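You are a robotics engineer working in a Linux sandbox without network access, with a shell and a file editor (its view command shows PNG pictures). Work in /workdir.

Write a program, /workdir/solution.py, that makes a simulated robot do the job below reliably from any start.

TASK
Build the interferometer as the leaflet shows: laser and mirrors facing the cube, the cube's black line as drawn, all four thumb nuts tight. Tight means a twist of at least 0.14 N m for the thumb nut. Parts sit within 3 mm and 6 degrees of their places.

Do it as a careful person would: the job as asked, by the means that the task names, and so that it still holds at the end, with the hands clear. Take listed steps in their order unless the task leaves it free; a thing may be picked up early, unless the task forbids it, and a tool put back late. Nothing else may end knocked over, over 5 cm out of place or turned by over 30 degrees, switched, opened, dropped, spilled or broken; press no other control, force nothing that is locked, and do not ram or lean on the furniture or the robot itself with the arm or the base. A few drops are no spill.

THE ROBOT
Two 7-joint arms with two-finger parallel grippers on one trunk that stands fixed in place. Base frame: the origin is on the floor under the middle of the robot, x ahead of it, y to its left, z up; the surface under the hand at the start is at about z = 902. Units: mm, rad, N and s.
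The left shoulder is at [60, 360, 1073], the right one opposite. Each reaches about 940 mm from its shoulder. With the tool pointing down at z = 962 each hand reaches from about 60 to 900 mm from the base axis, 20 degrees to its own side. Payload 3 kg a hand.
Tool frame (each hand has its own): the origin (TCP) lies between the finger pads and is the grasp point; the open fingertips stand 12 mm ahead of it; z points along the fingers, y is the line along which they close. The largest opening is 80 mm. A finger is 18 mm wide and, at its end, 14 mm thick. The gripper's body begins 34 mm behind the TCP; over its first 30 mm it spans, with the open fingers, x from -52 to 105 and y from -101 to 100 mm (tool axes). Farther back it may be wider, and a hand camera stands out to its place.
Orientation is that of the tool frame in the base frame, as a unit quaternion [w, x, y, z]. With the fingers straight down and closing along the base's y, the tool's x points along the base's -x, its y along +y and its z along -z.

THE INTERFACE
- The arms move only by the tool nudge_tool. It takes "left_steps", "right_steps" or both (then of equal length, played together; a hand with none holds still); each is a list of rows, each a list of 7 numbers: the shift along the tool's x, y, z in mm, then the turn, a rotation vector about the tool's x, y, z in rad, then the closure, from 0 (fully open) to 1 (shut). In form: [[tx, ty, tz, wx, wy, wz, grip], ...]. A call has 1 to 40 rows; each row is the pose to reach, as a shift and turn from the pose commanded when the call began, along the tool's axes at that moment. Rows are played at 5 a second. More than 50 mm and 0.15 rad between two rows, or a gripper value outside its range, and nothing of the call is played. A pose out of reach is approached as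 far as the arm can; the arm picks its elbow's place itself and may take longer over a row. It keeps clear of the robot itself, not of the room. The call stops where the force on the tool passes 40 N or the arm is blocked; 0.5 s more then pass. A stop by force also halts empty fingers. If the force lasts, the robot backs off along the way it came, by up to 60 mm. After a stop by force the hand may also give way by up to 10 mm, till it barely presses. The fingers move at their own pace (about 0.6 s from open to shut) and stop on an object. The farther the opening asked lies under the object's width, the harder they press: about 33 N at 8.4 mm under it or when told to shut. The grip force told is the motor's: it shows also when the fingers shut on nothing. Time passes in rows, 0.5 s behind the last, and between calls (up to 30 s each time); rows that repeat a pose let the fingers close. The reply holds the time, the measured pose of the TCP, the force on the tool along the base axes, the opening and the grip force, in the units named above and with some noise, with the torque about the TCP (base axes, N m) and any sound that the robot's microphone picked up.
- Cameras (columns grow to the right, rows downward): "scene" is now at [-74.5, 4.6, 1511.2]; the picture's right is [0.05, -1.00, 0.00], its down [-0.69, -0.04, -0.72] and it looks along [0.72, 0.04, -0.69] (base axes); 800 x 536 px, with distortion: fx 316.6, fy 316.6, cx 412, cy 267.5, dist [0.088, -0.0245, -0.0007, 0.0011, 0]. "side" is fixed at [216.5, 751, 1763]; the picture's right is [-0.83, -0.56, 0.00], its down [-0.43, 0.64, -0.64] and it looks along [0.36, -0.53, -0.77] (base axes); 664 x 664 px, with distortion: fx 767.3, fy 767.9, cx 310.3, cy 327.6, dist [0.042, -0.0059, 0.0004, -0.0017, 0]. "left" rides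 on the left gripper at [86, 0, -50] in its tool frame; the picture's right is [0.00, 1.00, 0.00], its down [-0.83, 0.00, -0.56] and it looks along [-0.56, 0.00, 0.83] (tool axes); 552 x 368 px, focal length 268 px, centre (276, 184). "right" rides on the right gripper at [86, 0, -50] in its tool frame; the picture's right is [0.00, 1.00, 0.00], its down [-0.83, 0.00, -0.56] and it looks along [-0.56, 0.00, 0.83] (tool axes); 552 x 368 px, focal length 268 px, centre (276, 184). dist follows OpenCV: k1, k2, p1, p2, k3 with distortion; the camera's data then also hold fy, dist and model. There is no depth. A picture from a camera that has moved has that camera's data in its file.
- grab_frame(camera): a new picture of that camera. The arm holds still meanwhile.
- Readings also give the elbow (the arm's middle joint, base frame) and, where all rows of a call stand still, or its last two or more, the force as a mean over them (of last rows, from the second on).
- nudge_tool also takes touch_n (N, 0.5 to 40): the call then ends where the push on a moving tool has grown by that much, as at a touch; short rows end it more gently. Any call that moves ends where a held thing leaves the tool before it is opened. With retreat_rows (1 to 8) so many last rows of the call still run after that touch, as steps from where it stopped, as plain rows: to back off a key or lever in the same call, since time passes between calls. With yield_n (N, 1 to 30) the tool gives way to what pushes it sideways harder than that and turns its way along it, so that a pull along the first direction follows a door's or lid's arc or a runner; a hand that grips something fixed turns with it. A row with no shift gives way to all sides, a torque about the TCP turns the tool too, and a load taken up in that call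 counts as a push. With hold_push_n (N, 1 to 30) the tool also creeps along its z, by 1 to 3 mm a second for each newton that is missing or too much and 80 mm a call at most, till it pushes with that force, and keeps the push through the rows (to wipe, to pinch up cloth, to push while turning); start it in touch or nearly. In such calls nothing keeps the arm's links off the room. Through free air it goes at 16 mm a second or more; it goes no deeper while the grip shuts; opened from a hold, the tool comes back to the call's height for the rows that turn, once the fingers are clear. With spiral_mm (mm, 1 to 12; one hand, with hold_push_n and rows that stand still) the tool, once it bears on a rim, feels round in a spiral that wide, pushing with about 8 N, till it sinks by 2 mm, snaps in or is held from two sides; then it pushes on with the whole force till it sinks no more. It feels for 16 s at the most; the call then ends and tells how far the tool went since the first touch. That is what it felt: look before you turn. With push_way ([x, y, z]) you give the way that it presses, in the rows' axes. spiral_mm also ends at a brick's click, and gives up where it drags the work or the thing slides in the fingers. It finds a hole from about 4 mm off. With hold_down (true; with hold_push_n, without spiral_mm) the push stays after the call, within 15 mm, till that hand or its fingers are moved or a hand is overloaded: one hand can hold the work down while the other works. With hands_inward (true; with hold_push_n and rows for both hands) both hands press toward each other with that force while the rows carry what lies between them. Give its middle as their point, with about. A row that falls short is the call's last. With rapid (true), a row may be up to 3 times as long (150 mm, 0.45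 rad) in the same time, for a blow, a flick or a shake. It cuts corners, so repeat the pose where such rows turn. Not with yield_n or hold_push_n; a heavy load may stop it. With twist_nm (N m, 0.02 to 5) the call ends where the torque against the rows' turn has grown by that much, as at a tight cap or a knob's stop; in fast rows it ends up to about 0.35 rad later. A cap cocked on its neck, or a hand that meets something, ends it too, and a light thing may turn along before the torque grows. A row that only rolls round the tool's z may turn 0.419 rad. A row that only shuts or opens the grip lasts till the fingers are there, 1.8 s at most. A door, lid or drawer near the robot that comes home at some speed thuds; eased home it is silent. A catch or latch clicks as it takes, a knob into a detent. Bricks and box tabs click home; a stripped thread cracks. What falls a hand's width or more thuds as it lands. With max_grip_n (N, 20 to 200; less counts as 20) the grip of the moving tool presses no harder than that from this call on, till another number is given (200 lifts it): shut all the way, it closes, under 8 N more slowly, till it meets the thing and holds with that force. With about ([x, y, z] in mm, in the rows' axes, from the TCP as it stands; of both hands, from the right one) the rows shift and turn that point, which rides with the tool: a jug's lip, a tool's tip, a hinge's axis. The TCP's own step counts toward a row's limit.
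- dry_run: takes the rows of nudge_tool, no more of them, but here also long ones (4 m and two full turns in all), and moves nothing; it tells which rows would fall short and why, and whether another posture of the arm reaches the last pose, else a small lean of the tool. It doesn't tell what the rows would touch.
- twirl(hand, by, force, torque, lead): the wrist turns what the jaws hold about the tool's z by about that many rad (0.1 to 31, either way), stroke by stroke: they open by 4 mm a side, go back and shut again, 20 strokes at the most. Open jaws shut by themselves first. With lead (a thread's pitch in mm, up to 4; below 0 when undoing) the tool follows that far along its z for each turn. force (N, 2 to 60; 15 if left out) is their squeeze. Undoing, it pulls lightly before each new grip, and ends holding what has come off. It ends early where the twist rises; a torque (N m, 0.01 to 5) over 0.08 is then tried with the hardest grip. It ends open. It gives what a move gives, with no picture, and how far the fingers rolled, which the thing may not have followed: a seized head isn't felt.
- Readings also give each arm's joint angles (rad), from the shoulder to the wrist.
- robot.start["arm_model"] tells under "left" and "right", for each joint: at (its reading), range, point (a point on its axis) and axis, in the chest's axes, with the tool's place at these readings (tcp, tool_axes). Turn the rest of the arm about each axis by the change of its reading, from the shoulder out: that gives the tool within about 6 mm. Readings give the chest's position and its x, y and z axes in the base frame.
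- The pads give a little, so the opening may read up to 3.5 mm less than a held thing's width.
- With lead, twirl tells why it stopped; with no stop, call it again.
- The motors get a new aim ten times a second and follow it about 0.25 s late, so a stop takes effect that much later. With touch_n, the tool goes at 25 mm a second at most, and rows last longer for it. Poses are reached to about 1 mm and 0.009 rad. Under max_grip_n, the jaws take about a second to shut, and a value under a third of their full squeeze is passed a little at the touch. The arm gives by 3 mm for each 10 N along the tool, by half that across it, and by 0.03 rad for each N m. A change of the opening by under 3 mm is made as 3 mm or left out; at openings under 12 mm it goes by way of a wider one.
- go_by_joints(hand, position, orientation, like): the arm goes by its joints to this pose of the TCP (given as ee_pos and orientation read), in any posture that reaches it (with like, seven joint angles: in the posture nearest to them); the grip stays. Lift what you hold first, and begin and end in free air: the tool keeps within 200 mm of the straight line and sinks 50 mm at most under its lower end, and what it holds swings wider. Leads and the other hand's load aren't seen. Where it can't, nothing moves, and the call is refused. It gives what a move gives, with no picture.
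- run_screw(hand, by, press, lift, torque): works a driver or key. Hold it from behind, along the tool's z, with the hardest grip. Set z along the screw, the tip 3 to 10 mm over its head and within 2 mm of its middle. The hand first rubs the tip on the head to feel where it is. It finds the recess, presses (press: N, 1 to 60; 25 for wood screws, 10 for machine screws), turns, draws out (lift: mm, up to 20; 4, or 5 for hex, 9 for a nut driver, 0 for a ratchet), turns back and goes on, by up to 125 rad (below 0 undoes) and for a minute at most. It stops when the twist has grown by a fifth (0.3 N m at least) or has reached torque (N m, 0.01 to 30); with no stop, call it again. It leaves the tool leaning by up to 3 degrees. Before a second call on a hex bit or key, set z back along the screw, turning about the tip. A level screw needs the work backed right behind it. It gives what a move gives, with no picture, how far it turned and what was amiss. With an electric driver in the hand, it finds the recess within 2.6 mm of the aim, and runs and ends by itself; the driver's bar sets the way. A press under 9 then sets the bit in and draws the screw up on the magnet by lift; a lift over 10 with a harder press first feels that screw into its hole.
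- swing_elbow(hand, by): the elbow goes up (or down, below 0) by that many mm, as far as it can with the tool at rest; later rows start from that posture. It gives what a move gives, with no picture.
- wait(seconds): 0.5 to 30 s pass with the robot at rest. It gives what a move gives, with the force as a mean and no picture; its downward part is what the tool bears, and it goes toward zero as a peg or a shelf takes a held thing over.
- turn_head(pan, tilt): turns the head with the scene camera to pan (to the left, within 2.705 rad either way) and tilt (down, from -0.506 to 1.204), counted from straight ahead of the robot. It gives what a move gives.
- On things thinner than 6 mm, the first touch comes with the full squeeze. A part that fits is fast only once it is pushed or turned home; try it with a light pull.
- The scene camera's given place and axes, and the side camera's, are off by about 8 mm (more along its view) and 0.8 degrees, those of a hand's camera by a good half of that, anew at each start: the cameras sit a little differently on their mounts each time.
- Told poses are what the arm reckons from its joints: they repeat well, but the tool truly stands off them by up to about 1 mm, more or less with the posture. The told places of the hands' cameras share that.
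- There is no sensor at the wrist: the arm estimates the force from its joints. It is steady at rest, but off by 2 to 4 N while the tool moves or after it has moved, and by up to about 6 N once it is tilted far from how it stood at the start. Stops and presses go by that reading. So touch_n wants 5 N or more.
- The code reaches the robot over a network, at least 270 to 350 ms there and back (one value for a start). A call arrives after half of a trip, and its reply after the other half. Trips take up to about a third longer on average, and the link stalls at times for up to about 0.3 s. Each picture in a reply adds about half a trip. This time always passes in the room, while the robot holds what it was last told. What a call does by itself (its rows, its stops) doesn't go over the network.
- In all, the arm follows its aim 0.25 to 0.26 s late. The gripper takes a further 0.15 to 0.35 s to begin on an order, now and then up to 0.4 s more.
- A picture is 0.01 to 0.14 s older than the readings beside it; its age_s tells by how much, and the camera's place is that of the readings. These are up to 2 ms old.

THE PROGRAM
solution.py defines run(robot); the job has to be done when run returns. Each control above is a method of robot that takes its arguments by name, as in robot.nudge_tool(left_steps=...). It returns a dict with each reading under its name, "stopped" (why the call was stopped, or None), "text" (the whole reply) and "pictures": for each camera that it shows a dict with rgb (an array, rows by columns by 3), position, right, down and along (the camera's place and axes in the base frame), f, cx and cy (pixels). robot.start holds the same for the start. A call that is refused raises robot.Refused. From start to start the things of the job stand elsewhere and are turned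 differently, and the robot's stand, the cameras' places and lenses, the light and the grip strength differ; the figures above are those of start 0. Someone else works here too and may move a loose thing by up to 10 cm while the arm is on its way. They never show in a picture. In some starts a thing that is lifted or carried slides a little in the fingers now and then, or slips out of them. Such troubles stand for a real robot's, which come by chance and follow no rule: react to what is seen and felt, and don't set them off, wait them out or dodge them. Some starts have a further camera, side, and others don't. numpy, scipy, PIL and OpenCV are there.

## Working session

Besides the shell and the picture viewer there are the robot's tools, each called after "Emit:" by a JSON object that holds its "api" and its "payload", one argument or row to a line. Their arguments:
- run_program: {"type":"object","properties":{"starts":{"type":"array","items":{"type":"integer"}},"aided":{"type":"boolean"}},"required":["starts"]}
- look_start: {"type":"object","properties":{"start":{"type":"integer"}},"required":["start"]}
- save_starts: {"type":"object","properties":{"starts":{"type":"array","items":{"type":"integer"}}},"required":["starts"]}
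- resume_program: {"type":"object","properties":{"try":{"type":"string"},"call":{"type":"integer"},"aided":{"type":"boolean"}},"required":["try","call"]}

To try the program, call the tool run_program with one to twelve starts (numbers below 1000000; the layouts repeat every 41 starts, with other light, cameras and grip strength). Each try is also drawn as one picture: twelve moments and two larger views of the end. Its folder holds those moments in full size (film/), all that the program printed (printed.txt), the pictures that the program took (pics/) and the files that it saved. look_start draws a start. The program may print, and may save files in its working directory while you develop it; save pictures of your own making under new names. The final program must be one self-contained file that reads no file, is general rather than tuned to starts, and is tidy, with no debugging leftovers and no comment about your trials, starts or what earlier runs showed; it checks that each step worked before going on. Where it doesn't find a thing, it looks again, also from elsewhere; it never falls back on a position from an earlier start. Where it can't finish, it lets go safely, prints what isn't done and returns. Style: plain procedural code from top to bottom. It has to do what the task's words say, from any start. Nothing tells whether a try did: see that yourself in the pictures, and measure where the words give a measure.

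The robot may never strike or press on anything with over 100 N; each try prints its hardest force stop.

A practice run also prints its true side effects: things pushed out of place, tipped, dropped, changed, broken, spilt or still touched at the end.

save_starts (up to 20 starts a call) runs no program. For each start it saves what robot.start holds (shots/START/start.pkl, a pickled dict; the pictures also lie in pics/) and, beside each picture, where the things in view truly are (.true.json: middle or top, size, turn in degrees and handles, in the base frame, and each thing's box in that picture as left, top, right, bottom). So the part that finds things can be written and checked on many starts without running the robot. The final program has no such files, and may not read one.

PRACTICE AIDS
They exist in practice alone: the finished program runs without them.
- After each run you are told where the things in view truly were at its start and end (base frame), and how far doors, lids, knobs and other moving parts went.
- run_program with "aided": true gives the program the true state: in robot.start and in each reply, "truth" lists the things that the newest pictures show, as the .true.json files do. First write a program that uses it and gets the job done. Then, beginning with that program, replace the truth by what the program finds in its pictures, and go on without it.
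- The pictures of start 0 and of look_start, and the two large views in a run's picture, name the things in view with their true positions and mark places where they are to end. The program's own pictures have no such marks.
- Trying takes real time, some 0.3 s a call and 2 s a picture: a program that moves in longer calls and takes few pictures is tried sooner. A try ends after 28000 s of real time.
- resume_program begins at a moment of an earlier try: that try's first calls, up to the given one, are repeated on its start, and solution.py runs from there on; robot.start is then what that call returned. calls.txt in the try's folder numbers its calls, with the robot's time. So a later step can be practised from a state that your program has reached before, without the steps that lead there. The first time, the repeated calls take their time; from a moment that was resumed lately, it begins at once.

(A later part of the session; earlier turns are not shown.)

```bash
cd /workdir; cat src/p6.py
```

```text
# Planning how to take a part and where to put it

OPEN_TO_TAKE, OPEN_TO_LEAVE = 14, 8
LEANS = (0., -.22, .22, -.45, .45, -.7, .7)
SQUARE = (0., 0.)
PAD = grid(np.linspace(-8, 8, 9), [1], np.linspace(-5, 11, 9)).reshape(-1, 3)


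def pad_places(model, axis, box, reach):
    """Places for the middle of the pads: all over a grip, and where the fingertips just clear the ground on any side."""
    ranges = []
    for k, (low, high) in enumerate(box):
        count = 0 if k == axis else int(np.ceil((high - low - 4) / 20))
        values = list((low + high) / 2 + np.arange(-count, count + 1) * (high - low - 4) / max(2 * count, 1))
        for value in (model['corners'][:, k].min() + reach[k], model['corners'][:, k].max() - reach[k]):
            values += [value] * bool(k != axis and low - 8 < value < high + 8)
        ranges.append(values)
    return grid(*ranges).reshape(-1, 3)


def holds(model, skew=SQUARE):
    """The ways to hold a part: tool poses in its frame, the widths gripped, and how insecure each way is.

    A skew is a turn of the hand about its x and z, out of square with the part's faces.
    """
    if ('holds', skew) not in model:
        found = []
        for (axis, box), side, angle in itertools.product(model['grips'], (1, -1), np.radians(np.arange(0, 360, 7.5))):
            box, across = np.reshape(box, (3, 2)), side * EYE[axis]
            along = turn(angle * across) @ -EYE[axis - 1]
            rotation = np.c_[np.cross(across, along), across, along] @ turn([skew[0], 0, skew[1]])
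            thickness = (box[axis, 1] - box[axis, 0]) / np.cos(norm(skew))
            width = thickness + 20 * np.tan(norm(skew))
            hand, pads = hand_points(width + 2) @ rotation.T, [PAD * [1, way * (thickness / 2 - 2), 1] @ rotation.T for way in (1, -1)]
            reach = 2.6 + abs(rotation) @ [9.5, (width + 44) / 2, 9]
            for centre in pad_places(model, axis, box, reach) if width < 75 else []:
                origin = centre - 3 * rotation[:, 2]
                contact = min(inside(model, pad + origin).mean() for pad in pads)
                near = hand[norm(hand + origin - model['middle'], axis=1) < model['radius'] + 1] if contact > .1 else None
                if near is not None and not inside(model, near + origin, .5).any():
                    lever = norm(np.cross(across, model.get('meets', centre_of_mass(model)) - centre))
                    found.append((frame(rotation, origin), width, .06 / contact + .3 * (1 - contact) + .008 * lever))
        model['holds', skew] = [np.array([row[k] for row in found]).reshape(shape) for k, shape in enumerate([(-1, 4, 4), -1, -1])]
    return model['holds', skew]


def tipped(model, pose, tools, lean):
    """Tool poses that hold a resting part tipped over the edge of its foot, and whether it falls back from there."""
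    corners, centre = carry(pose, model['corners']), carry(pose, centre_of_mass(model))
    feet = corners[corners[:, 2] < corners[:, 2].min() + 1]
    way = np.sign(lean) * unit(np.cross(tools[:, :3, 1], UP))
    pivot = feet[(way @ feet.T).argmax(1)]
    tips = np.tile(frame(), (len(tools), 1, 1))
    tips[:, :3, :3] = Rotation.from_rotvec(abs(lean) * np.cross(UP, way)).as_matrix()
    tips[:, :3, 3] = pivot - dot(tips[:, :3, :3], pivot[:, None])[..., 0]
    tips[:, 2, 3] = corners[:, 2].min() - (tips[:, 2, :3] @ corners.T).min(1)
    return tips @ tools, np.arctan2(dot(pivot - centre, way)[:, 0], centre[2] - pivot[:, 2]) > abs(lean) + .1


def hold_costs(hand, model, pose, maps, slack, tilt_cost, lean=0., skew=SQUARE):
    """For each hold, what it costs with the part at this pose, and which of the part's look-alike poses suits it best.

    With a lean, hand and part are tipped by that angle about the line along which the fingers close.
    """
    tools, widths, _ = holds(model, skew)
    alike = np.array([pose @ upright(0, 0, 0, 2 * np.pi * k / model['turns']) for k in range(model['turns'])])
    costs = np.full((len(alike), len(tools)), np.inf)
    i, k = np.nonzero((alike[:, 2, :3] @ tools[:, :3, 2].T < -np.cos(1.35 + abs(lean))) & (abs(alike[:, 2, :3] @ tools[:, :3, 1].T) < .42))
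    poses = alike[i] @ tools[k]
    if lean and len(poses):
        poses, falls_back = tipped(model, pose, poses, lean)
        i, k, poses = [values[falls_back & (poses[:, 2, 2] < -np.cos(1.35))] for values in (i, k, poses)]
    roll, room = posture(hand, poses)
    room = np.minimum(room, posture(hand, raised(poses, 80))[1]) * leaves_room(hand, poses)
    margin = np.zeros(len(poses))
    for width in set(widths[k]):
        chosen = (room > 0) & (widths[k] == width)
        margin[chosen] = clearance(maps, poses[chosen], hand_points(min(width + slack, 80)))
    cost = tilt_cost * np.arccos(np.clip(-poses[:, 2, 2], -1, 1)) + 1 / np.maximum(margin, 1) + .3 * np.maximum(1 - room / 25, 0)
    cost += .03 * abs(roll) + 2 * abs(lean)
    for failed in world['failures'][hand]:
        cost += .4 * (norm((poses - failed)[:, :3] * [100, 100, 100, 1], axis=(1, 2)) < 50)
    costs[i, k] = np.where(margin > 0, cost, np.inf)
    return costs.min(0), alike, costs.argmin(0)


def steadiness(model, rest):
    """The angle by which a resting part can be tipped before it falls over."""
    corners = (model['corners'] - centre_of_mass(model)) @ rest.T
    feet = corners[corners[:, 2] < corners[:, 2].min() + 1]
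    return np.arctan2((feet @ circle(2, (0, 0), 1, 0, 16)[0].T).max(0).min(), -corners[:, 2].min())


def free_spots(model, maps, near):
    """A few places of flat ground off the plate with room round them, near a point and where both hands reach."""
    local = grid(np.arange(-320, 180, 15), np.arange(-420, 480, 15), [0]).reshape(-1, 3)
    local[:, 2] = ground_level(local[:, 0], local[:, 1])
    ring = np.vstack([circle(2, (0, 0), share * model['radius'] + 4, 0, 16)[0] for share in (.3, .6, .9)])
    around = local[:, None] + ring
    flat = (ground_level(around[..., 0], around[..., 1]) == local[:, 2:]).all(1) & (local[:, 2] < 0)
    spots = carry(world['plate'], local[flat])
    poses = [frame(EYE, spot) for spot in spots]
    free = clearance(maps, poses, 1.4 * ring + 5 * UP) >= MARGINS[-1]
    crowding = sum(clearance(maps, poses, circle(2, (0, 0), radius, 16, 40)[0]) < MARGINS[-1] for radius in (60, 85, 110))
    chosen = []
    for wish in [near] + list(carry(world['plate'], [(-200, 25, 0), (-100, 300, 0), (-100, -250, 0), (-150, 170, 0), (-150, -120, 0)])):
        cost = np.where(free, norm(spots - wish, axis=1) + 45 * crowding, np.inf)
        if free.any():
            chosen.append(spots[cost.argmin()])
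            free &= norm(spots - chosen[-1], axis=1) > 70
    return chosen


def stages(thing, maps, any_way_up):
    """Poses in which a thing can be set down on the way."""
    model, found = thing['model'], []
    spots = free_spots(model, maps, carry(thing['pose'], model['middle']))
    for rest in rests(model) if any_way_up else [EYE]:
        yaws = np.arange(0, 2 * np.pi / (model['turns'] if abs(rest[2, 2]) > .99 else 1), np.pi / 4)
        if steadiness(model, rest) > .2 and rest[2, 2] > thing['pose'][2, 2] - .5:
            found += [resting(model, turn([0, 0, yaw]) @ rest, spot) for spot in spots for yaw in yaws]
    return found


def plan_move(thing, target, leans=LEANS[:1], skew=SQUARE):
    """Plan to bring a thing to its target, or else the first of several moves that get it there.

    With no target, any free place some way off will do.
    """
    model, maps = thing['model'], height_maps(thing)
    tools, widths, insecure = holds(model, skew)
    taking = {hand: hold_costs(hand, model, thing['pose'], maps, OPEN_TO_TAKE, .5, skew=skew) for hand in HANDS}
    ends = [(hand, None, 0., hold_costs(hand, model, target, maps, OPEN_TO_LEAVE, 1.5)) for hand in HANDS if target is not None]
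    direct = min([(taking[hand][0] + leaving[0] + insecure).min() for hand, _, _, leaving in ends], default=np.inf)
    ideal = min([(leaving[0] + insecure).min() for *_, leaving in ends], default=0)
    places = []
    if direct > ideal + 1.1 and min(taking[hand][0].min(initial=np.inf) for hand in HANDS) < np.inf:
        places = stages(thing, maps, len(leans) > 1 or target is None)
    for (n, pose), hand, lean in itertools.product(enumerate(places), HANDS, leans):
        ends.append((hand, n, lean, hold_costs(hand, model, pose, maps, OPEN_TO_TAKE, .5, lean, skew)))
    to_go = {None: 0.}
    for n, pose in enumerate(places):
        to_go[n] = abs(norm((pose - thing['pose'])[:2, 3]) - 220) / 150 - pose[2, 2] if target is None else np.inf
    for _ in range(4):
        onward = {hand: np.min([leaving[0] + to_go[n] for by, n, _, leaving in ends if by == hand] + [insecure + np.inf], 0) for hand in HANDS}
        for hand, n, lean, again in ends:
            if n is not None and not lean:
                to_go[n] = min(to_go[n], (again[0] + insecure + onward[hand]).min())
    best = dict(cost=np.inf)
    for hand, n, lean, leaving in ends:
        cost = taking[hand][0] + insecure + leaving[0] + to_go[n]
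        k = cost.argmin()
        if cost[k] < best['cost']:
            start, end = [alike[choice[k]] for _, alike, choice in (taking[hand], leaving)]
            best = dict(cost=cost[k], hand=hand, thing=thing, hold=tools[k], width=widths[k], start=start, end=end,
                        lean=lean, skew=norm(skew), final=n is None)
    return best


def taking_cost(thing, skews, without=()):
    maps = height_maps(thing, *without)
    return min(hold_costs(hand, thing['model'], thing['pose'], maps, OPEN_TO_TAKE, .5, skew=skew)[0].min(initial=99) for hand in HANDS for skew in skews)


def plans_for(loose, kind, target):
    """Batches of plans that help to get a part of this kind to the target, from the plainest to the most roundabout."""
    wanted = [thing for thing in loose if thing['kind'] == kind]
    for thing in loose:
        if within(PLATE_AREA, *carry(inv(world['plate']) @ thing['pose'], thing['model']['middle'])[:2]):
            for leans in (LEANS[:1], LEANS[:3]) if thing['kind'] == kind else ():
                yield [plan_move(thing, target, leans)]
            yield [plan_move(thing, None)]
    yield [plan_move(thing, target) for thing in wanted if thing['pose'][2, 2] > .9]
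    for leans in (LEANS[:3], LEANS):
        yield [plan_move(thing, target, leans) for thing in wanted]
    for size in (0., .12, .22, .32, .42):
        skews = sorted({tuple(skew) for skew in circle(2, (0, 0), size, 0, 8)[0][:, :2]})
        yield [plan_move(thing, None, skew=skew) for thing in wanted for skew in skews if size]
        for thing in wanted:
            near = [other for other in loose if 0 < norm((thing['pose'] - other['pose'])[:2, 3]) < 190]
            if near and taking_cost(thing, skews, near) < taking_cost(thing, skews) - .3:
                for other in sorted(near, key=lambda other: taking_cost(thing, skews, [other]) + norm((thing['pose'] - other['pose'])[:2, 3]) / 100):
                    yield [plan_move(other, None)]


def plan_step(kind, target):
    """The next move towards having a part of this kind at the target.

    What has fallen on the plate is dealt with first. If need be, a part in the way is moved, or the part is first
    brought into the open with a skew hold.
    """
    loose = [thing for thing in world['things'] if thing['step'] is None and thing['pose'] is not None]
    for plans in plans_for(loose, kind, target):
        if min([plan['cost'] for plan in plans], default=np.inf) < np.inf:
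            return min(plans, key=lambda plan: plan['cost'])
    for thing in loose:
        if thing['kind'] == kind:
            forget(thing, thing['pose'][:3, 3])
    raise LookupError(f'no {kind} can be taken')


def plan_set_down(plan):
    """Change a plan so that the thing that is held goes to a free spot."""
    hand, thing, model = plan['hand'], plan['thing'], plan['thing']['model']
    maps, options = height_maps(thing), []
    for spot, yaw in itertools.product(free_spots(model, maps, tool(hand)[:3, 3]), np.arange(12) * np.pi / 6):
        for pose in (plan['end'], plan['start']):
            end = resting(model, turn([0, 0, yaw]) @ pose[:3, :3], spot)
            goal = end @ inv(thing['held'])
            if posture(hand, raised(goal, 80))[1] > 0 and clearance(maps, goal, hand_points(plan['width'] + OPEN_TO_LEAVE))[0]:
                options.append((norm(goal - tool(hand)) + 300 * (1 - end[2, 2]) + 30 * abs(posture(hand, goal)[0]), end))
    return dict(plan, final=False, lean=0., end=min(options, key=lambda option: option[0])[1] if options else plan['start'])
```

```bash
cd /workdir; cat src/p7.py
```

```text
# Finding the plate and the parts

def fit_plate(hand, views, rise):
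    """Fit the plate's place and the hand camera's seat together. Returns the share of plate edges that match."""
    result = fit([(PLATE, world['plate'], world['plate'], spread(20, rise, .004, .05))], views, (16, 12, 8, 5, 3, 2, 2),
                 wobble=ARM_WOBBLE / 2, mount=spread(7, 7, .008, .008))
    if result['support'][0] > .7:
        world['plate'] = result['poses'][0]
        world['mount'][hand] = world['mount'][hand] @ result['mount']
        for view in views:
            view['camera'] = view['tool'] @ world['mount'][hand]
    return result['support'][0]


def fit_leaflet(views):
    """Find the leaflet's place. Returns the share of its edges that match."""
    shifts = grid(np.arange(-24, 49, 3.), np.arange(-72, 73, 3.), [0]).reshape(-1, 3)
    poses = [world['plate'] @ BEHIND_PLATE @ upright(0, 0, 0, yaw) for yaw in np.arange(-.12, .121, .015)]
    scores = np.array([edge_scores(LEAFLET, pose @ LEAFLET_LEAN, shifts, views) for pose in poses])
    i, j = np.unravel_index(scores.argmax(), scores.shape)
    pose = upright(*shifts[j]) @ poses[i]
    result = fit([(LEAFLET, pose @ LEAFLET_LEAN, pose, spread(4, .5, .001, .02))], views, (4, 3, 2))
    world['leaflet'] = result['poses'][0] @ inv(LEAFLET_LEAN)
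    return result['support'][0]


def log_colour(rgb):
    logs = np.log(rgb.astype(np.float32) + 4)
    return np.stack([np.log(rgb.mean(-1) + 4), logs[..., 0] - logs[..., 1], logs[..., 1] - logs[..., 2]], -1).astype(np.float32)


def table_brightness(view):
    """How bright the black table is in a picture, judged from whatever ground it shows."""
    if 'table' not in view:
        local = grid(np.arange(*WORK_AREA[:2], 9.), np.arange(*WORK_AREA[2:], 9.), [0]).reshape(-1, 3)
        local[:, 2] = ground_level(local[:, 0], local[:, 1])
        local = local[unhidden(view, carry(world['plate'], local))]
        pixel = project(view, carry(inv(view['camera']) @ world['plate'], local))
        grey = log_colour(sample(view['rgb'], pixel[None]))[0, :, 0] if len(local) else np.log([60.])
        view['table'] = np.median(grey - 1.2 * (local[:, 2] > TABLE_LEVEL)) if len(local) else grey[0]
    return view['table']


def has_colour(name, colours):
    """How well log colours (brightness counted from the table's) fit a named colour, from 0 to 1."""
    low, high = np.array(COLOURS[name]).T
    return np.clip(.5 + np.minimum(colours - low, high - colours) / [.3, .06, .08], 0, 1).min(-1)


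def colour_share(model, pose, views, others=()):
    """The share of the model's body that has its colour in the views."""
    points = grid(*np.linspace(model['corners'].min(0) + 1.5, model['corners'].max(0) - 1.5, 7).T).reshape(-1, 3)
    points = carry(pose, points[inside(model, points, -1.) & (points[:, 2] > model.get('coloured_above', 0))])
    shares = [[0.]]
    for view in views:
        pixel = project(view, carry(inv(view['camera']), points[unhidden(view, points, others)]))
        if len(pixel):
            colours = log_colour(sample(view['rgb'], pixel[None]))[0] - [table_brightness(view), 0, 0]
            shares.append(has_colour(model['colour'], colours))
    return np.concatenate(shares).mean()


def find_blobs(views, others=()):
    """Places where the ground looks covered by something unknown, the clearest first: (strength, place, colours)."""
    step = 3.
    local = grid(np.arange(*WORK_AREA[:2], step), np.arange(*WORK_AREA[2:], step), [0])[:, :, 0]
    local[..., 2] = level = ground_level(local[..., 0], local[..., 1])
    points = carry(world['plate'], local)
    patch = np.ones((3, 3), np.uint8)
    plain = cv2.dilate(level, patch, iterations=2) == cv2.erode(level, patch, iterations=2)
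    plain &= ~within(np.add(LEAFLET_AREA, [-9, 25, -6, 6]), *np.moveaxis(carry(inv(world['leaflet']), points), 2, 0)[:2])
    heat, weights, looks = np.zeros(level.shape), np.zeros(level.shape), []
    for view in views:
        shown = unhidden(view, points.reshape(-1, 3), others).reshape(level.shape)
        shown = cv2.erode(shown.astype(np.uint8), patch, iterations=2) > 0
        top = sample(cv2.GaussianBlur(view['rgb'], (0, 0), 1), project(view, carry(inv(view['camera']), points)))
        colours = log_colour(np.where(level[..., None] == MAT_LEVEL, top, cv2.medianBlur(top, 5)))
        unlike = np.zeros(level.shape)
        for ground in (TABLE_LEVEL, MAT_LEVEL, 0):
            region = shown & plain & (level == ground)
            if region.sum() < 100:
                continue
            usual = np.median(colours[region], 0)
            for tolerance in (.45, .25):
                trust = (region * np.exp(-(((colours - usual) / [tolerance, .06, .08]) ** 2).sum(2))).astype(np.float32)
                smooth = cv2.blur(np.dstack([colours * trust[..., None], trust]), (35, 35))
                usual = (smooth[..., :3] + .01 * usual) / (smooth[..., 3:] + .01)
            unlike[region] = norm((colours - usual) / [.3 if ground == MAT_LEVEL else .45, .12, .16], axis=2)[region]
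        sight = view['camera'][:3, 3] - points
        weight = shown * plain * np.exp(-(norm(sight, axis=2) / 400) ** 2) * (sight[..., 2] > .4 * norm(sight, axis=2))
        heat += weight * np.minimum(unlike, 1.5) ** 2
        weights += weight
        looks.append((weight, colours - [table_brightness(view), 0, 0]))
    heat = (weights > 0) * cv2.GaussianBlur(heat, (0, 0), 2) / (cv2.GaussianBlur(weights, (0, 0), 2) + .1)
    blobs = []
    for i, j in np.argwhere((heat == cv2.dilate(heat, np.ones((11, 11)))) & (heat > .3)):
        shares = {name: sum(weight[i, j] * has_colour(name, colours[i, j]) for weight, colours in looks) / weights[i, j]
                  for name in COLOURS}
        blobs.append((heat[i, j], points[i, j], shares))
    return sorted(blobs, key=lambda blob: -blob[0])


def edge_maps(view):
    """For eight directions, how clearly the picture has an edge across that direction near each pixel."""
    if 'edge maps' not in view:
        smooth = cv2.GaussianBlur(view['image'], (0, 0), .8)
        dx, dy = cv2.Sobel(smooth, -1, 1, 0) / 8, cv2.Sobel(smooth, -1, 0, 1) / 8
        slopes = np.array([norm(dx * np.cos(a) + dy * np.sin(a), axis=2) for a in np.arange(8) * np.pi / 8], np.float32)
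        clear = np.maximum(slopes - 1.5 * np.roll(slopes, 4, 0), 0)
        layers = [cv2.GaussianBlur(cv2.dilate(layer / (layer + 3), np.ones((3, 3))), (0, 0), 1) for layer in clear]
        view['edge maps'] = np.array([layer - .5 * cv2.blur(layer, (21, 21)) for layer in layers], np.float16)
    return view['edge maps']


def edge_scores(model, pose, shifts, views, others=()):
    """How well the model's edges meet edges in the views at each of the shifts from a pose."""
    total, count = np.zeros(len(shifts)), 20
    for view in views:
        rows = visible_edges(model, pose, view, others)
        rows = rows[::len(rows) // 80 + 1]
        to_camera = inv(view['camera'])
        normal = edge_pixels(rows, to_camera @ pose, view)[1]
        layer = np.round(np.arctan2(normal[:, 1], normal[:, 0]) * 8 / np.pi).astype(int) % 8
        pixel = project(view, carry(to_camera @ pose, rows[:, :3]) + (shifts @ to_camera[:3, :3].T)[:, None])
        column, row = [np.clip(pixel[..., k] + .5, 0, view['rgb'].shape[1 - k] - 1).astype(int) for k in (0, 1)]
        total += edge_maps(view)[layer, row, column].sum(1, dtype=float)
        count += len(rows)
    return total / count


def rests(model):
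    """The rotations in which a part can lie on flat ground, upright first."""
    if 'rests' not in model:
        hull, centre, downs = ConvexHull(model['corners']), centre_of_mass(model), [-UP]
        for *normal, offset in hull.equations:
            foot = centre - np.multiply(normal, np.dot(normal, centre) + offset)
            alike = [turn([0, 0, k * 2 * np.pi / model['turns']]) @ normal for k in range(model['turns'])]
            if (hull.equations[:, :3] @ foot + hull.equations[:, 3]).max() < 1e-6 and np.inner(alike, downs).max() < .98:
                downs.append(np.array(normal))
        model['rests'] = [turn(swing(down, -UP)) for down in downs]
    return model['rests']


def resting(model, rotation, place):
    """The pose of a turned model that stands on the ground with its middle over a place."""
    pose = frame(rotation, place - rotation @ model['middle'])
    local = carry(inv(world['plate']) @ pose, model['corners'])
    ground = ground_level(*carry(inv(world['plate']), place)[:2])
    return raised(pose, ground - local[:, 2].min())


def loose_body(model, pose, shift=4., rise=1., tilt=.04):
    middle = carry(pose, model['middle'])
    pivot = upright(middle[0], middle[1], carry(pose, model['corners'])[:, 2].min())
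    return model, pose, pivot, spread(shift, rise, tilt, .15)


def nearest_views(views, place, count=4):
    shown = [view for view in views if unhidden(view, place + grid([-15, 15], [-15, 15], [15]).reshape(-1, 3)).sum() > 2]
    return sorted(shown, key=lambda view: norm(view['camera'][:3, 3] - place))[:count]


def tumble(model, tries, views, others):
    """Let the best of the tried poses breed tipped and shifted ones, for a part that leans on something."""
    dice, shifts = np.random.default_rng(0), grid(*[np.arange(-7.5, 8, 2.5)] * 3).reshape(-1, 3)
    for width in (.3, .3, .2, .12, .07):
        tries = sorted(tries, key=lambda item: -item[0])
        parents = []
        for _, pose in tries:
            if len(parents) < 100 * width and all(norm((pose - other)[:3] * [1, 1, 1, .03]) > width for other in parents):
                parents.append(pose)
        for pose in parents * 12:
            child = pose @ frame(EYE, model['middle']) @ frame(turn(dice.normal(0, width, 3))) @ frame(EYE, -model['middle'])
            scores = edge_scores(model, child, shifts, views, others)
            tries.append((scores.max(), frame(EYE, shifts[scores.argmax()]) @ child))
    return tries


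def search(model, place, views, rotations, others=(), leaning=False):
    """The best pose of a model that rests near a place in one of the rotations. Returns its score and the pose."""
    span = 9 + .8 * model['radius']
    lifts = [0, 9, 18, 27, 36][:5 if is_taken(place + 5 * UP[None], span) else 2] if leaning else [0]
    shifts = grid(*[np.arange(-span, span + 1, 3. + leaning)] * 2, lifts).reshape(-1, 3)
    shifts = shifts[norm(shifts[:, :2], axis=1) < span]
    tries = []
    for rotation in rotations:
        period = 2 * np.pi / (model.get('turns', 1) if abs(rotation[2, 2]) > .99 else 1)
        for yaw in np.arange(0, period, min(4.5 / model['radius'], .27)):
            pose = resting(model, turn([0, 0, yaw]) @ rotation, place)
            scores = edge_scores(model, pose, shifts, views, others)
            shift = shifts[scores.argmax()]
            tries.append((scores.max(), frame(EYE, shift) @ pose if leaning else resting(model, pose[:3, :3], place + shift)))
    if leaning:
        tries = tumble(model, tries, views, others)
    best = (0., None)
    for _, pose in sorted(tries, key=lambda item: -item[0])[:3 + len(rotations)]:
        if leaning:
            result = fit([loose_body(model, pose, 4., 4., .15)], views, (9, 7, 5, 3, 2, 2), others)
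        else:
            result = fit([loose_body(model, pose)], views, (4, 3, 2), others)
        pose, in_sight = result['poses'][0], min(2 * result['seen'][0] / len(model['edges']), 1)
        score = result['support'][0] * in_sight
        if 'colour' in model:
            score *= min(.4 + colour_share(model, pose, views, others), 1) * is_possible(model, pose)
        if score > best[0]:
            best = (score, pose)
    return best


def right_way_round(model, pose, views, others, trust=0.):
    """Of the poses that give a part the same outline, the one whose marks and rims the views bear out best."""
    options = []
    for rotation in Rotation.create_group('O').as_matrix() if model.get('marked') else [EYE]:
        flip = frame(rotation, model['middle'] - rotation @ model['middle'])
        if norm(carry(flip, model['corners'])[:, None] - model['corners'], axis=2).min(1).max() < 1.5:
            evidence = .1 * (pose @ flip)[2, 2] + trust * np.allclose(rotation, EYE)
            for view in views:
                rows = visible_edges(model, pose @ flip, view, others)
                rows = rows[rows[:, 12] == FLAT]
                if len(rows):
                    offset, strength = match_edges(view, *edge_pixels(rows, inv(view['camera']) @ pose @ flip, view), rows[:, 12] == LINE, 2)
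                    evidence += (strength ** 2 / (strength ** 2 + 36) * (abs(offset) < 1.2) - .35).sum()
            options.append((evidence, pose @ flip))
    if len(options) > 1: note('  ways', trust, np.array(sorted(o[0] for o in options)).round()[-4:], [round(o[0]) for o in options if np.allclose(o[1], pose)], model['colour'])  # DEV
    return max(options, key=lambda option: option[0])[1]


def find_rack(blobs, views):
    """Look at the red and blue blobs for the rack with the cells that haven't been taken from it."""
    cells = [thing for thing in world['things'] if thing['in rack']]
    filled = make_model([RACK_BOX] + [(cell['slot'] - 4.5, cell['slot'] + 4.5, -20, 20, 20, 58) for cell in cells], spacing=3.)
    options = []
    for place in [place for _, place, shares in blobs if cells and shares['red'] + shares['blue'] > .1][:5]:
        near = nearest_views(views, place)
        score, pose = search(filled, place, near, [EYE], surroundings())
        for rack in (pose, pose @ upright(0, 0, 0, np.pi)) if score > .5 else ():
            poses = [rack @ upright(cell['slot'], 0, RACK_FLOOR) for cell in cells]
            shares = [colour_share(cell['model'], at, near, [(RACK, rack)]) for cell, at in zip(cells, poses)]
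            options.append((score + np.mean(shares), rack, poses, shares))
    score, rack, poses, shares = max(options, key=lambda option: option[0], default=(0, None, [], [0]))
    note('rack', score, np.array(shares))  # DEV
    if max(shares) > .35:
        world['rack'] = rack
        for cell, at, share in zip(cells, poses, shares):
            cell.update({'pose': at} if share > .2 else {'in rack': False})


def placed(number):
    """The thing that has been put into the place of a step, if any."""
    return next((thing for thing in world['things'] if thing['step'] == number), None)


def missing(kind):
    return [thing for thing in world['things'] if thing['kind'] == kind and thing['pose'] is None]


def is_taken(points, margin):
    """Whether a known thing stands on a good part of the points."""
    return any(inside(model, carry(inv(pose), points), margin).mean() > .15 for model, pose in solids())


def is_possible(model, pose):
    """Whether a part at this pose is on the bench, and not in the ground, behind the leaflet or in another thing."""
    points = carry(pose, filling(model)[::7])
    x, y, z = carry(inv(world['plate']), points).T
    on_bench = within(np.add(WORK_AREA, [-30, 30, -30, 30]), x, y).all() and -5 < (z - ground_level(x, y)).min() < 70
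    behind = within((3, 999, *LEAFLET_AREA[2:]), *carry(inv(world['leaflet'] @ LEAFLET_LEAN), points).T[:2])
    return bool(on_bench and behind.mean() < .1 and not is_taken(points, 0.))


def accept(guess):
    """Give the guessed pose to a missing thing of its kind, if it can be there."""
    model, pose = MODELS[guess['kind']], guess['pose']
    if missing(guess['kind']) and is_possible(model, pose):
        pose = right_way_round(model, pose, guess['views'], surroundings())
        note('  found', guess['kind'], guess['score'], tw(inv(world['plate']) @ pose))  # DEV
        keep('found', guess['views'][0], [(model, pose)])  # DEV
        missing(guess['kind'])[0].update({'pose': pose, 'in rack': False})


def forget(thing, place):
    """Give up a thing's pose. If it is a cell in the rack, the rack and the other cells in it have to be found anew too."""
    lost = [thing]
    if thing['in rack']:
        world['rack'], lost = None, [other for other in world['things'] if other['in rack']]
    for other in lost:
        other.update({'pose': None, 'held': None, 'step': None, 'sought': False, 'last place': np.r_[place[:2], world['plate'][2, 3]]})


def review(views, place):
    """Forget the loose things near a place if views that ought to show them well show nothing of them."""
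    for thing in world['things']:
        model, pose = thing['model'], thing['pose']
        if pose is not None and thing['step'] is None and norm(pose[:3, 3] - place) < 150:
            result = fit([loose_body(model, pose, 2.)], nearest_views(views, carry(pose, model['middle']) + 20 * UP), (3, 2), surroundings(thing))
            note('  review', model.get('colour'), result['support'][0], result['seen'][0])  # DEV
            if result['seen'][0] > 100 and result['support'][0] < .35:
                forget(thing, pose[:3, 3])


def search_seats(thing, views):
    """Look whether a lost thing has come to rest in its slot of the rack, or in or on a place that is meant for it."""
    model, guesses = thing['model'], []
    seats = [(world['plate'] @ place, depth, False) for number, (kind, place, depth, _) in enumerate(STEPS)
             if kind == thing['kind'] and placed(number) is None]
    if thing['slot'] is not None and world['rack'] is not None:
        seats.append((world['rack'] @ upright(thing['slot'], 0, RACK_FLOOR), 16, True))
    for seat, depth, in_rack in seats:
        if views and norm((seat[:3, 3] - thing['last place'])[:2]) < 70 and not is_taken(carry(seat, [[0, 0, 40]]), 0.):
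            base = (RACK, world['rack']) if in_rack else (PLATE, world['plate'])
            others = [other for other in solids() if other[0] is not base[0]]
            cameras = fit([(*base, base[1], FIXED)], views, (4, 3, 2), others, 2 * ARM_WOBBLE)['cameras']
            aligned = [dict(view, camera=camera) for view, camera in zip(views, cameras)]
            for height, tilt in itertools.product(np.arange(0, depth + 1, 4), (.02, .15)):
                result = fit([loose_body(model, raised(seat, height), 2., 3., tilt)], aligned, (6, 4, 3, 2), surroundings(), STEADY)
                share = colour_share(model, result['poses'][0], aligned, surroundings())
                guesses.append((result['support'][0] * min(.4 + share, 1) - .3 * tilt, result['poses'][0], aligned, in_rack))
    score, pose, aligned, in_rack = max(guesses, key=lambda guess: guess[0], default=(0, None, None, None))
    if guesses: note('  at seat', score, in_rack, tw(inv(world['plate']) @ pose))  # DEV
    if score > .62:
        thing.update({'pose': right_way_round(model, pose, aligned, surroundings()), 'in rack': in_rack})


def examine(blobs, views, manner):
    """Find the missing things that are standing, lying or leaning at the blobs. Returns the doubtful guesses, best first."""
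    if world['rack'] is None:
        find_rack(blobs, views)
    doubtful = []
    for blob in blobs:
        strength, place, shares = blob
        near, guesses = nearest_views(views, place), []
        coloured = max(shares[name] for name in ('red', 'blue', 'orange', 'brass', 'green')) > .5
        for kind, model in MODELS.items():
            likely = shares[model['colour']] > .15 or (model['colour'] in ('white', 'slate') and not coloured)
            if likely and missing(kind) and (manner == 'leaning' or not is_taken(place + 5 * UP[None], 3.)):
                score, pose = search(model, place, near, [EYE] if manner == 'standing' else rests(model), surroundings(), manner == 'leaning')
                if score:
                    guesses.append(dict(score=score + min(.15 * (strength - 1.5), .05), kind=kind, pose=pose, views=near, blob=blob))
        best = max(guesses, key=lambda guess: guess['score'], default=None)
        if best and best['score'] > (.68 if manner == 'lying' else .64):
            accept(best)
        else:
            doubtful += guesses
    return sorted(doubtful, key=lambda guess: -guess['score'])


def identify(views, place, reach):
    """Search the views round a place for lost things, which may lie any way up. Returns the doubtful guesses."""
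    blobs = sorted(find_blobs(views, surroundings()), key=lambda blob: norm(blob[1] - place) / reach - blob[0])[:12]
    doubtful = examine(blobs, views, 'lying')
    promise = [max([guess['score'] for guess in doubtful if guess['blob'] is blob], default=0) + .1 * blob[0] for blob in blobs]
    blobs = [blobs[k] for k in np.argsort(promise)[:-4:-1] if blobs[k][0] > .8] + [(1.3, place, dict.fromkeys(COLOURS, 1.))]
    return doubtful + examine(blobs, views, 'leaning')
```

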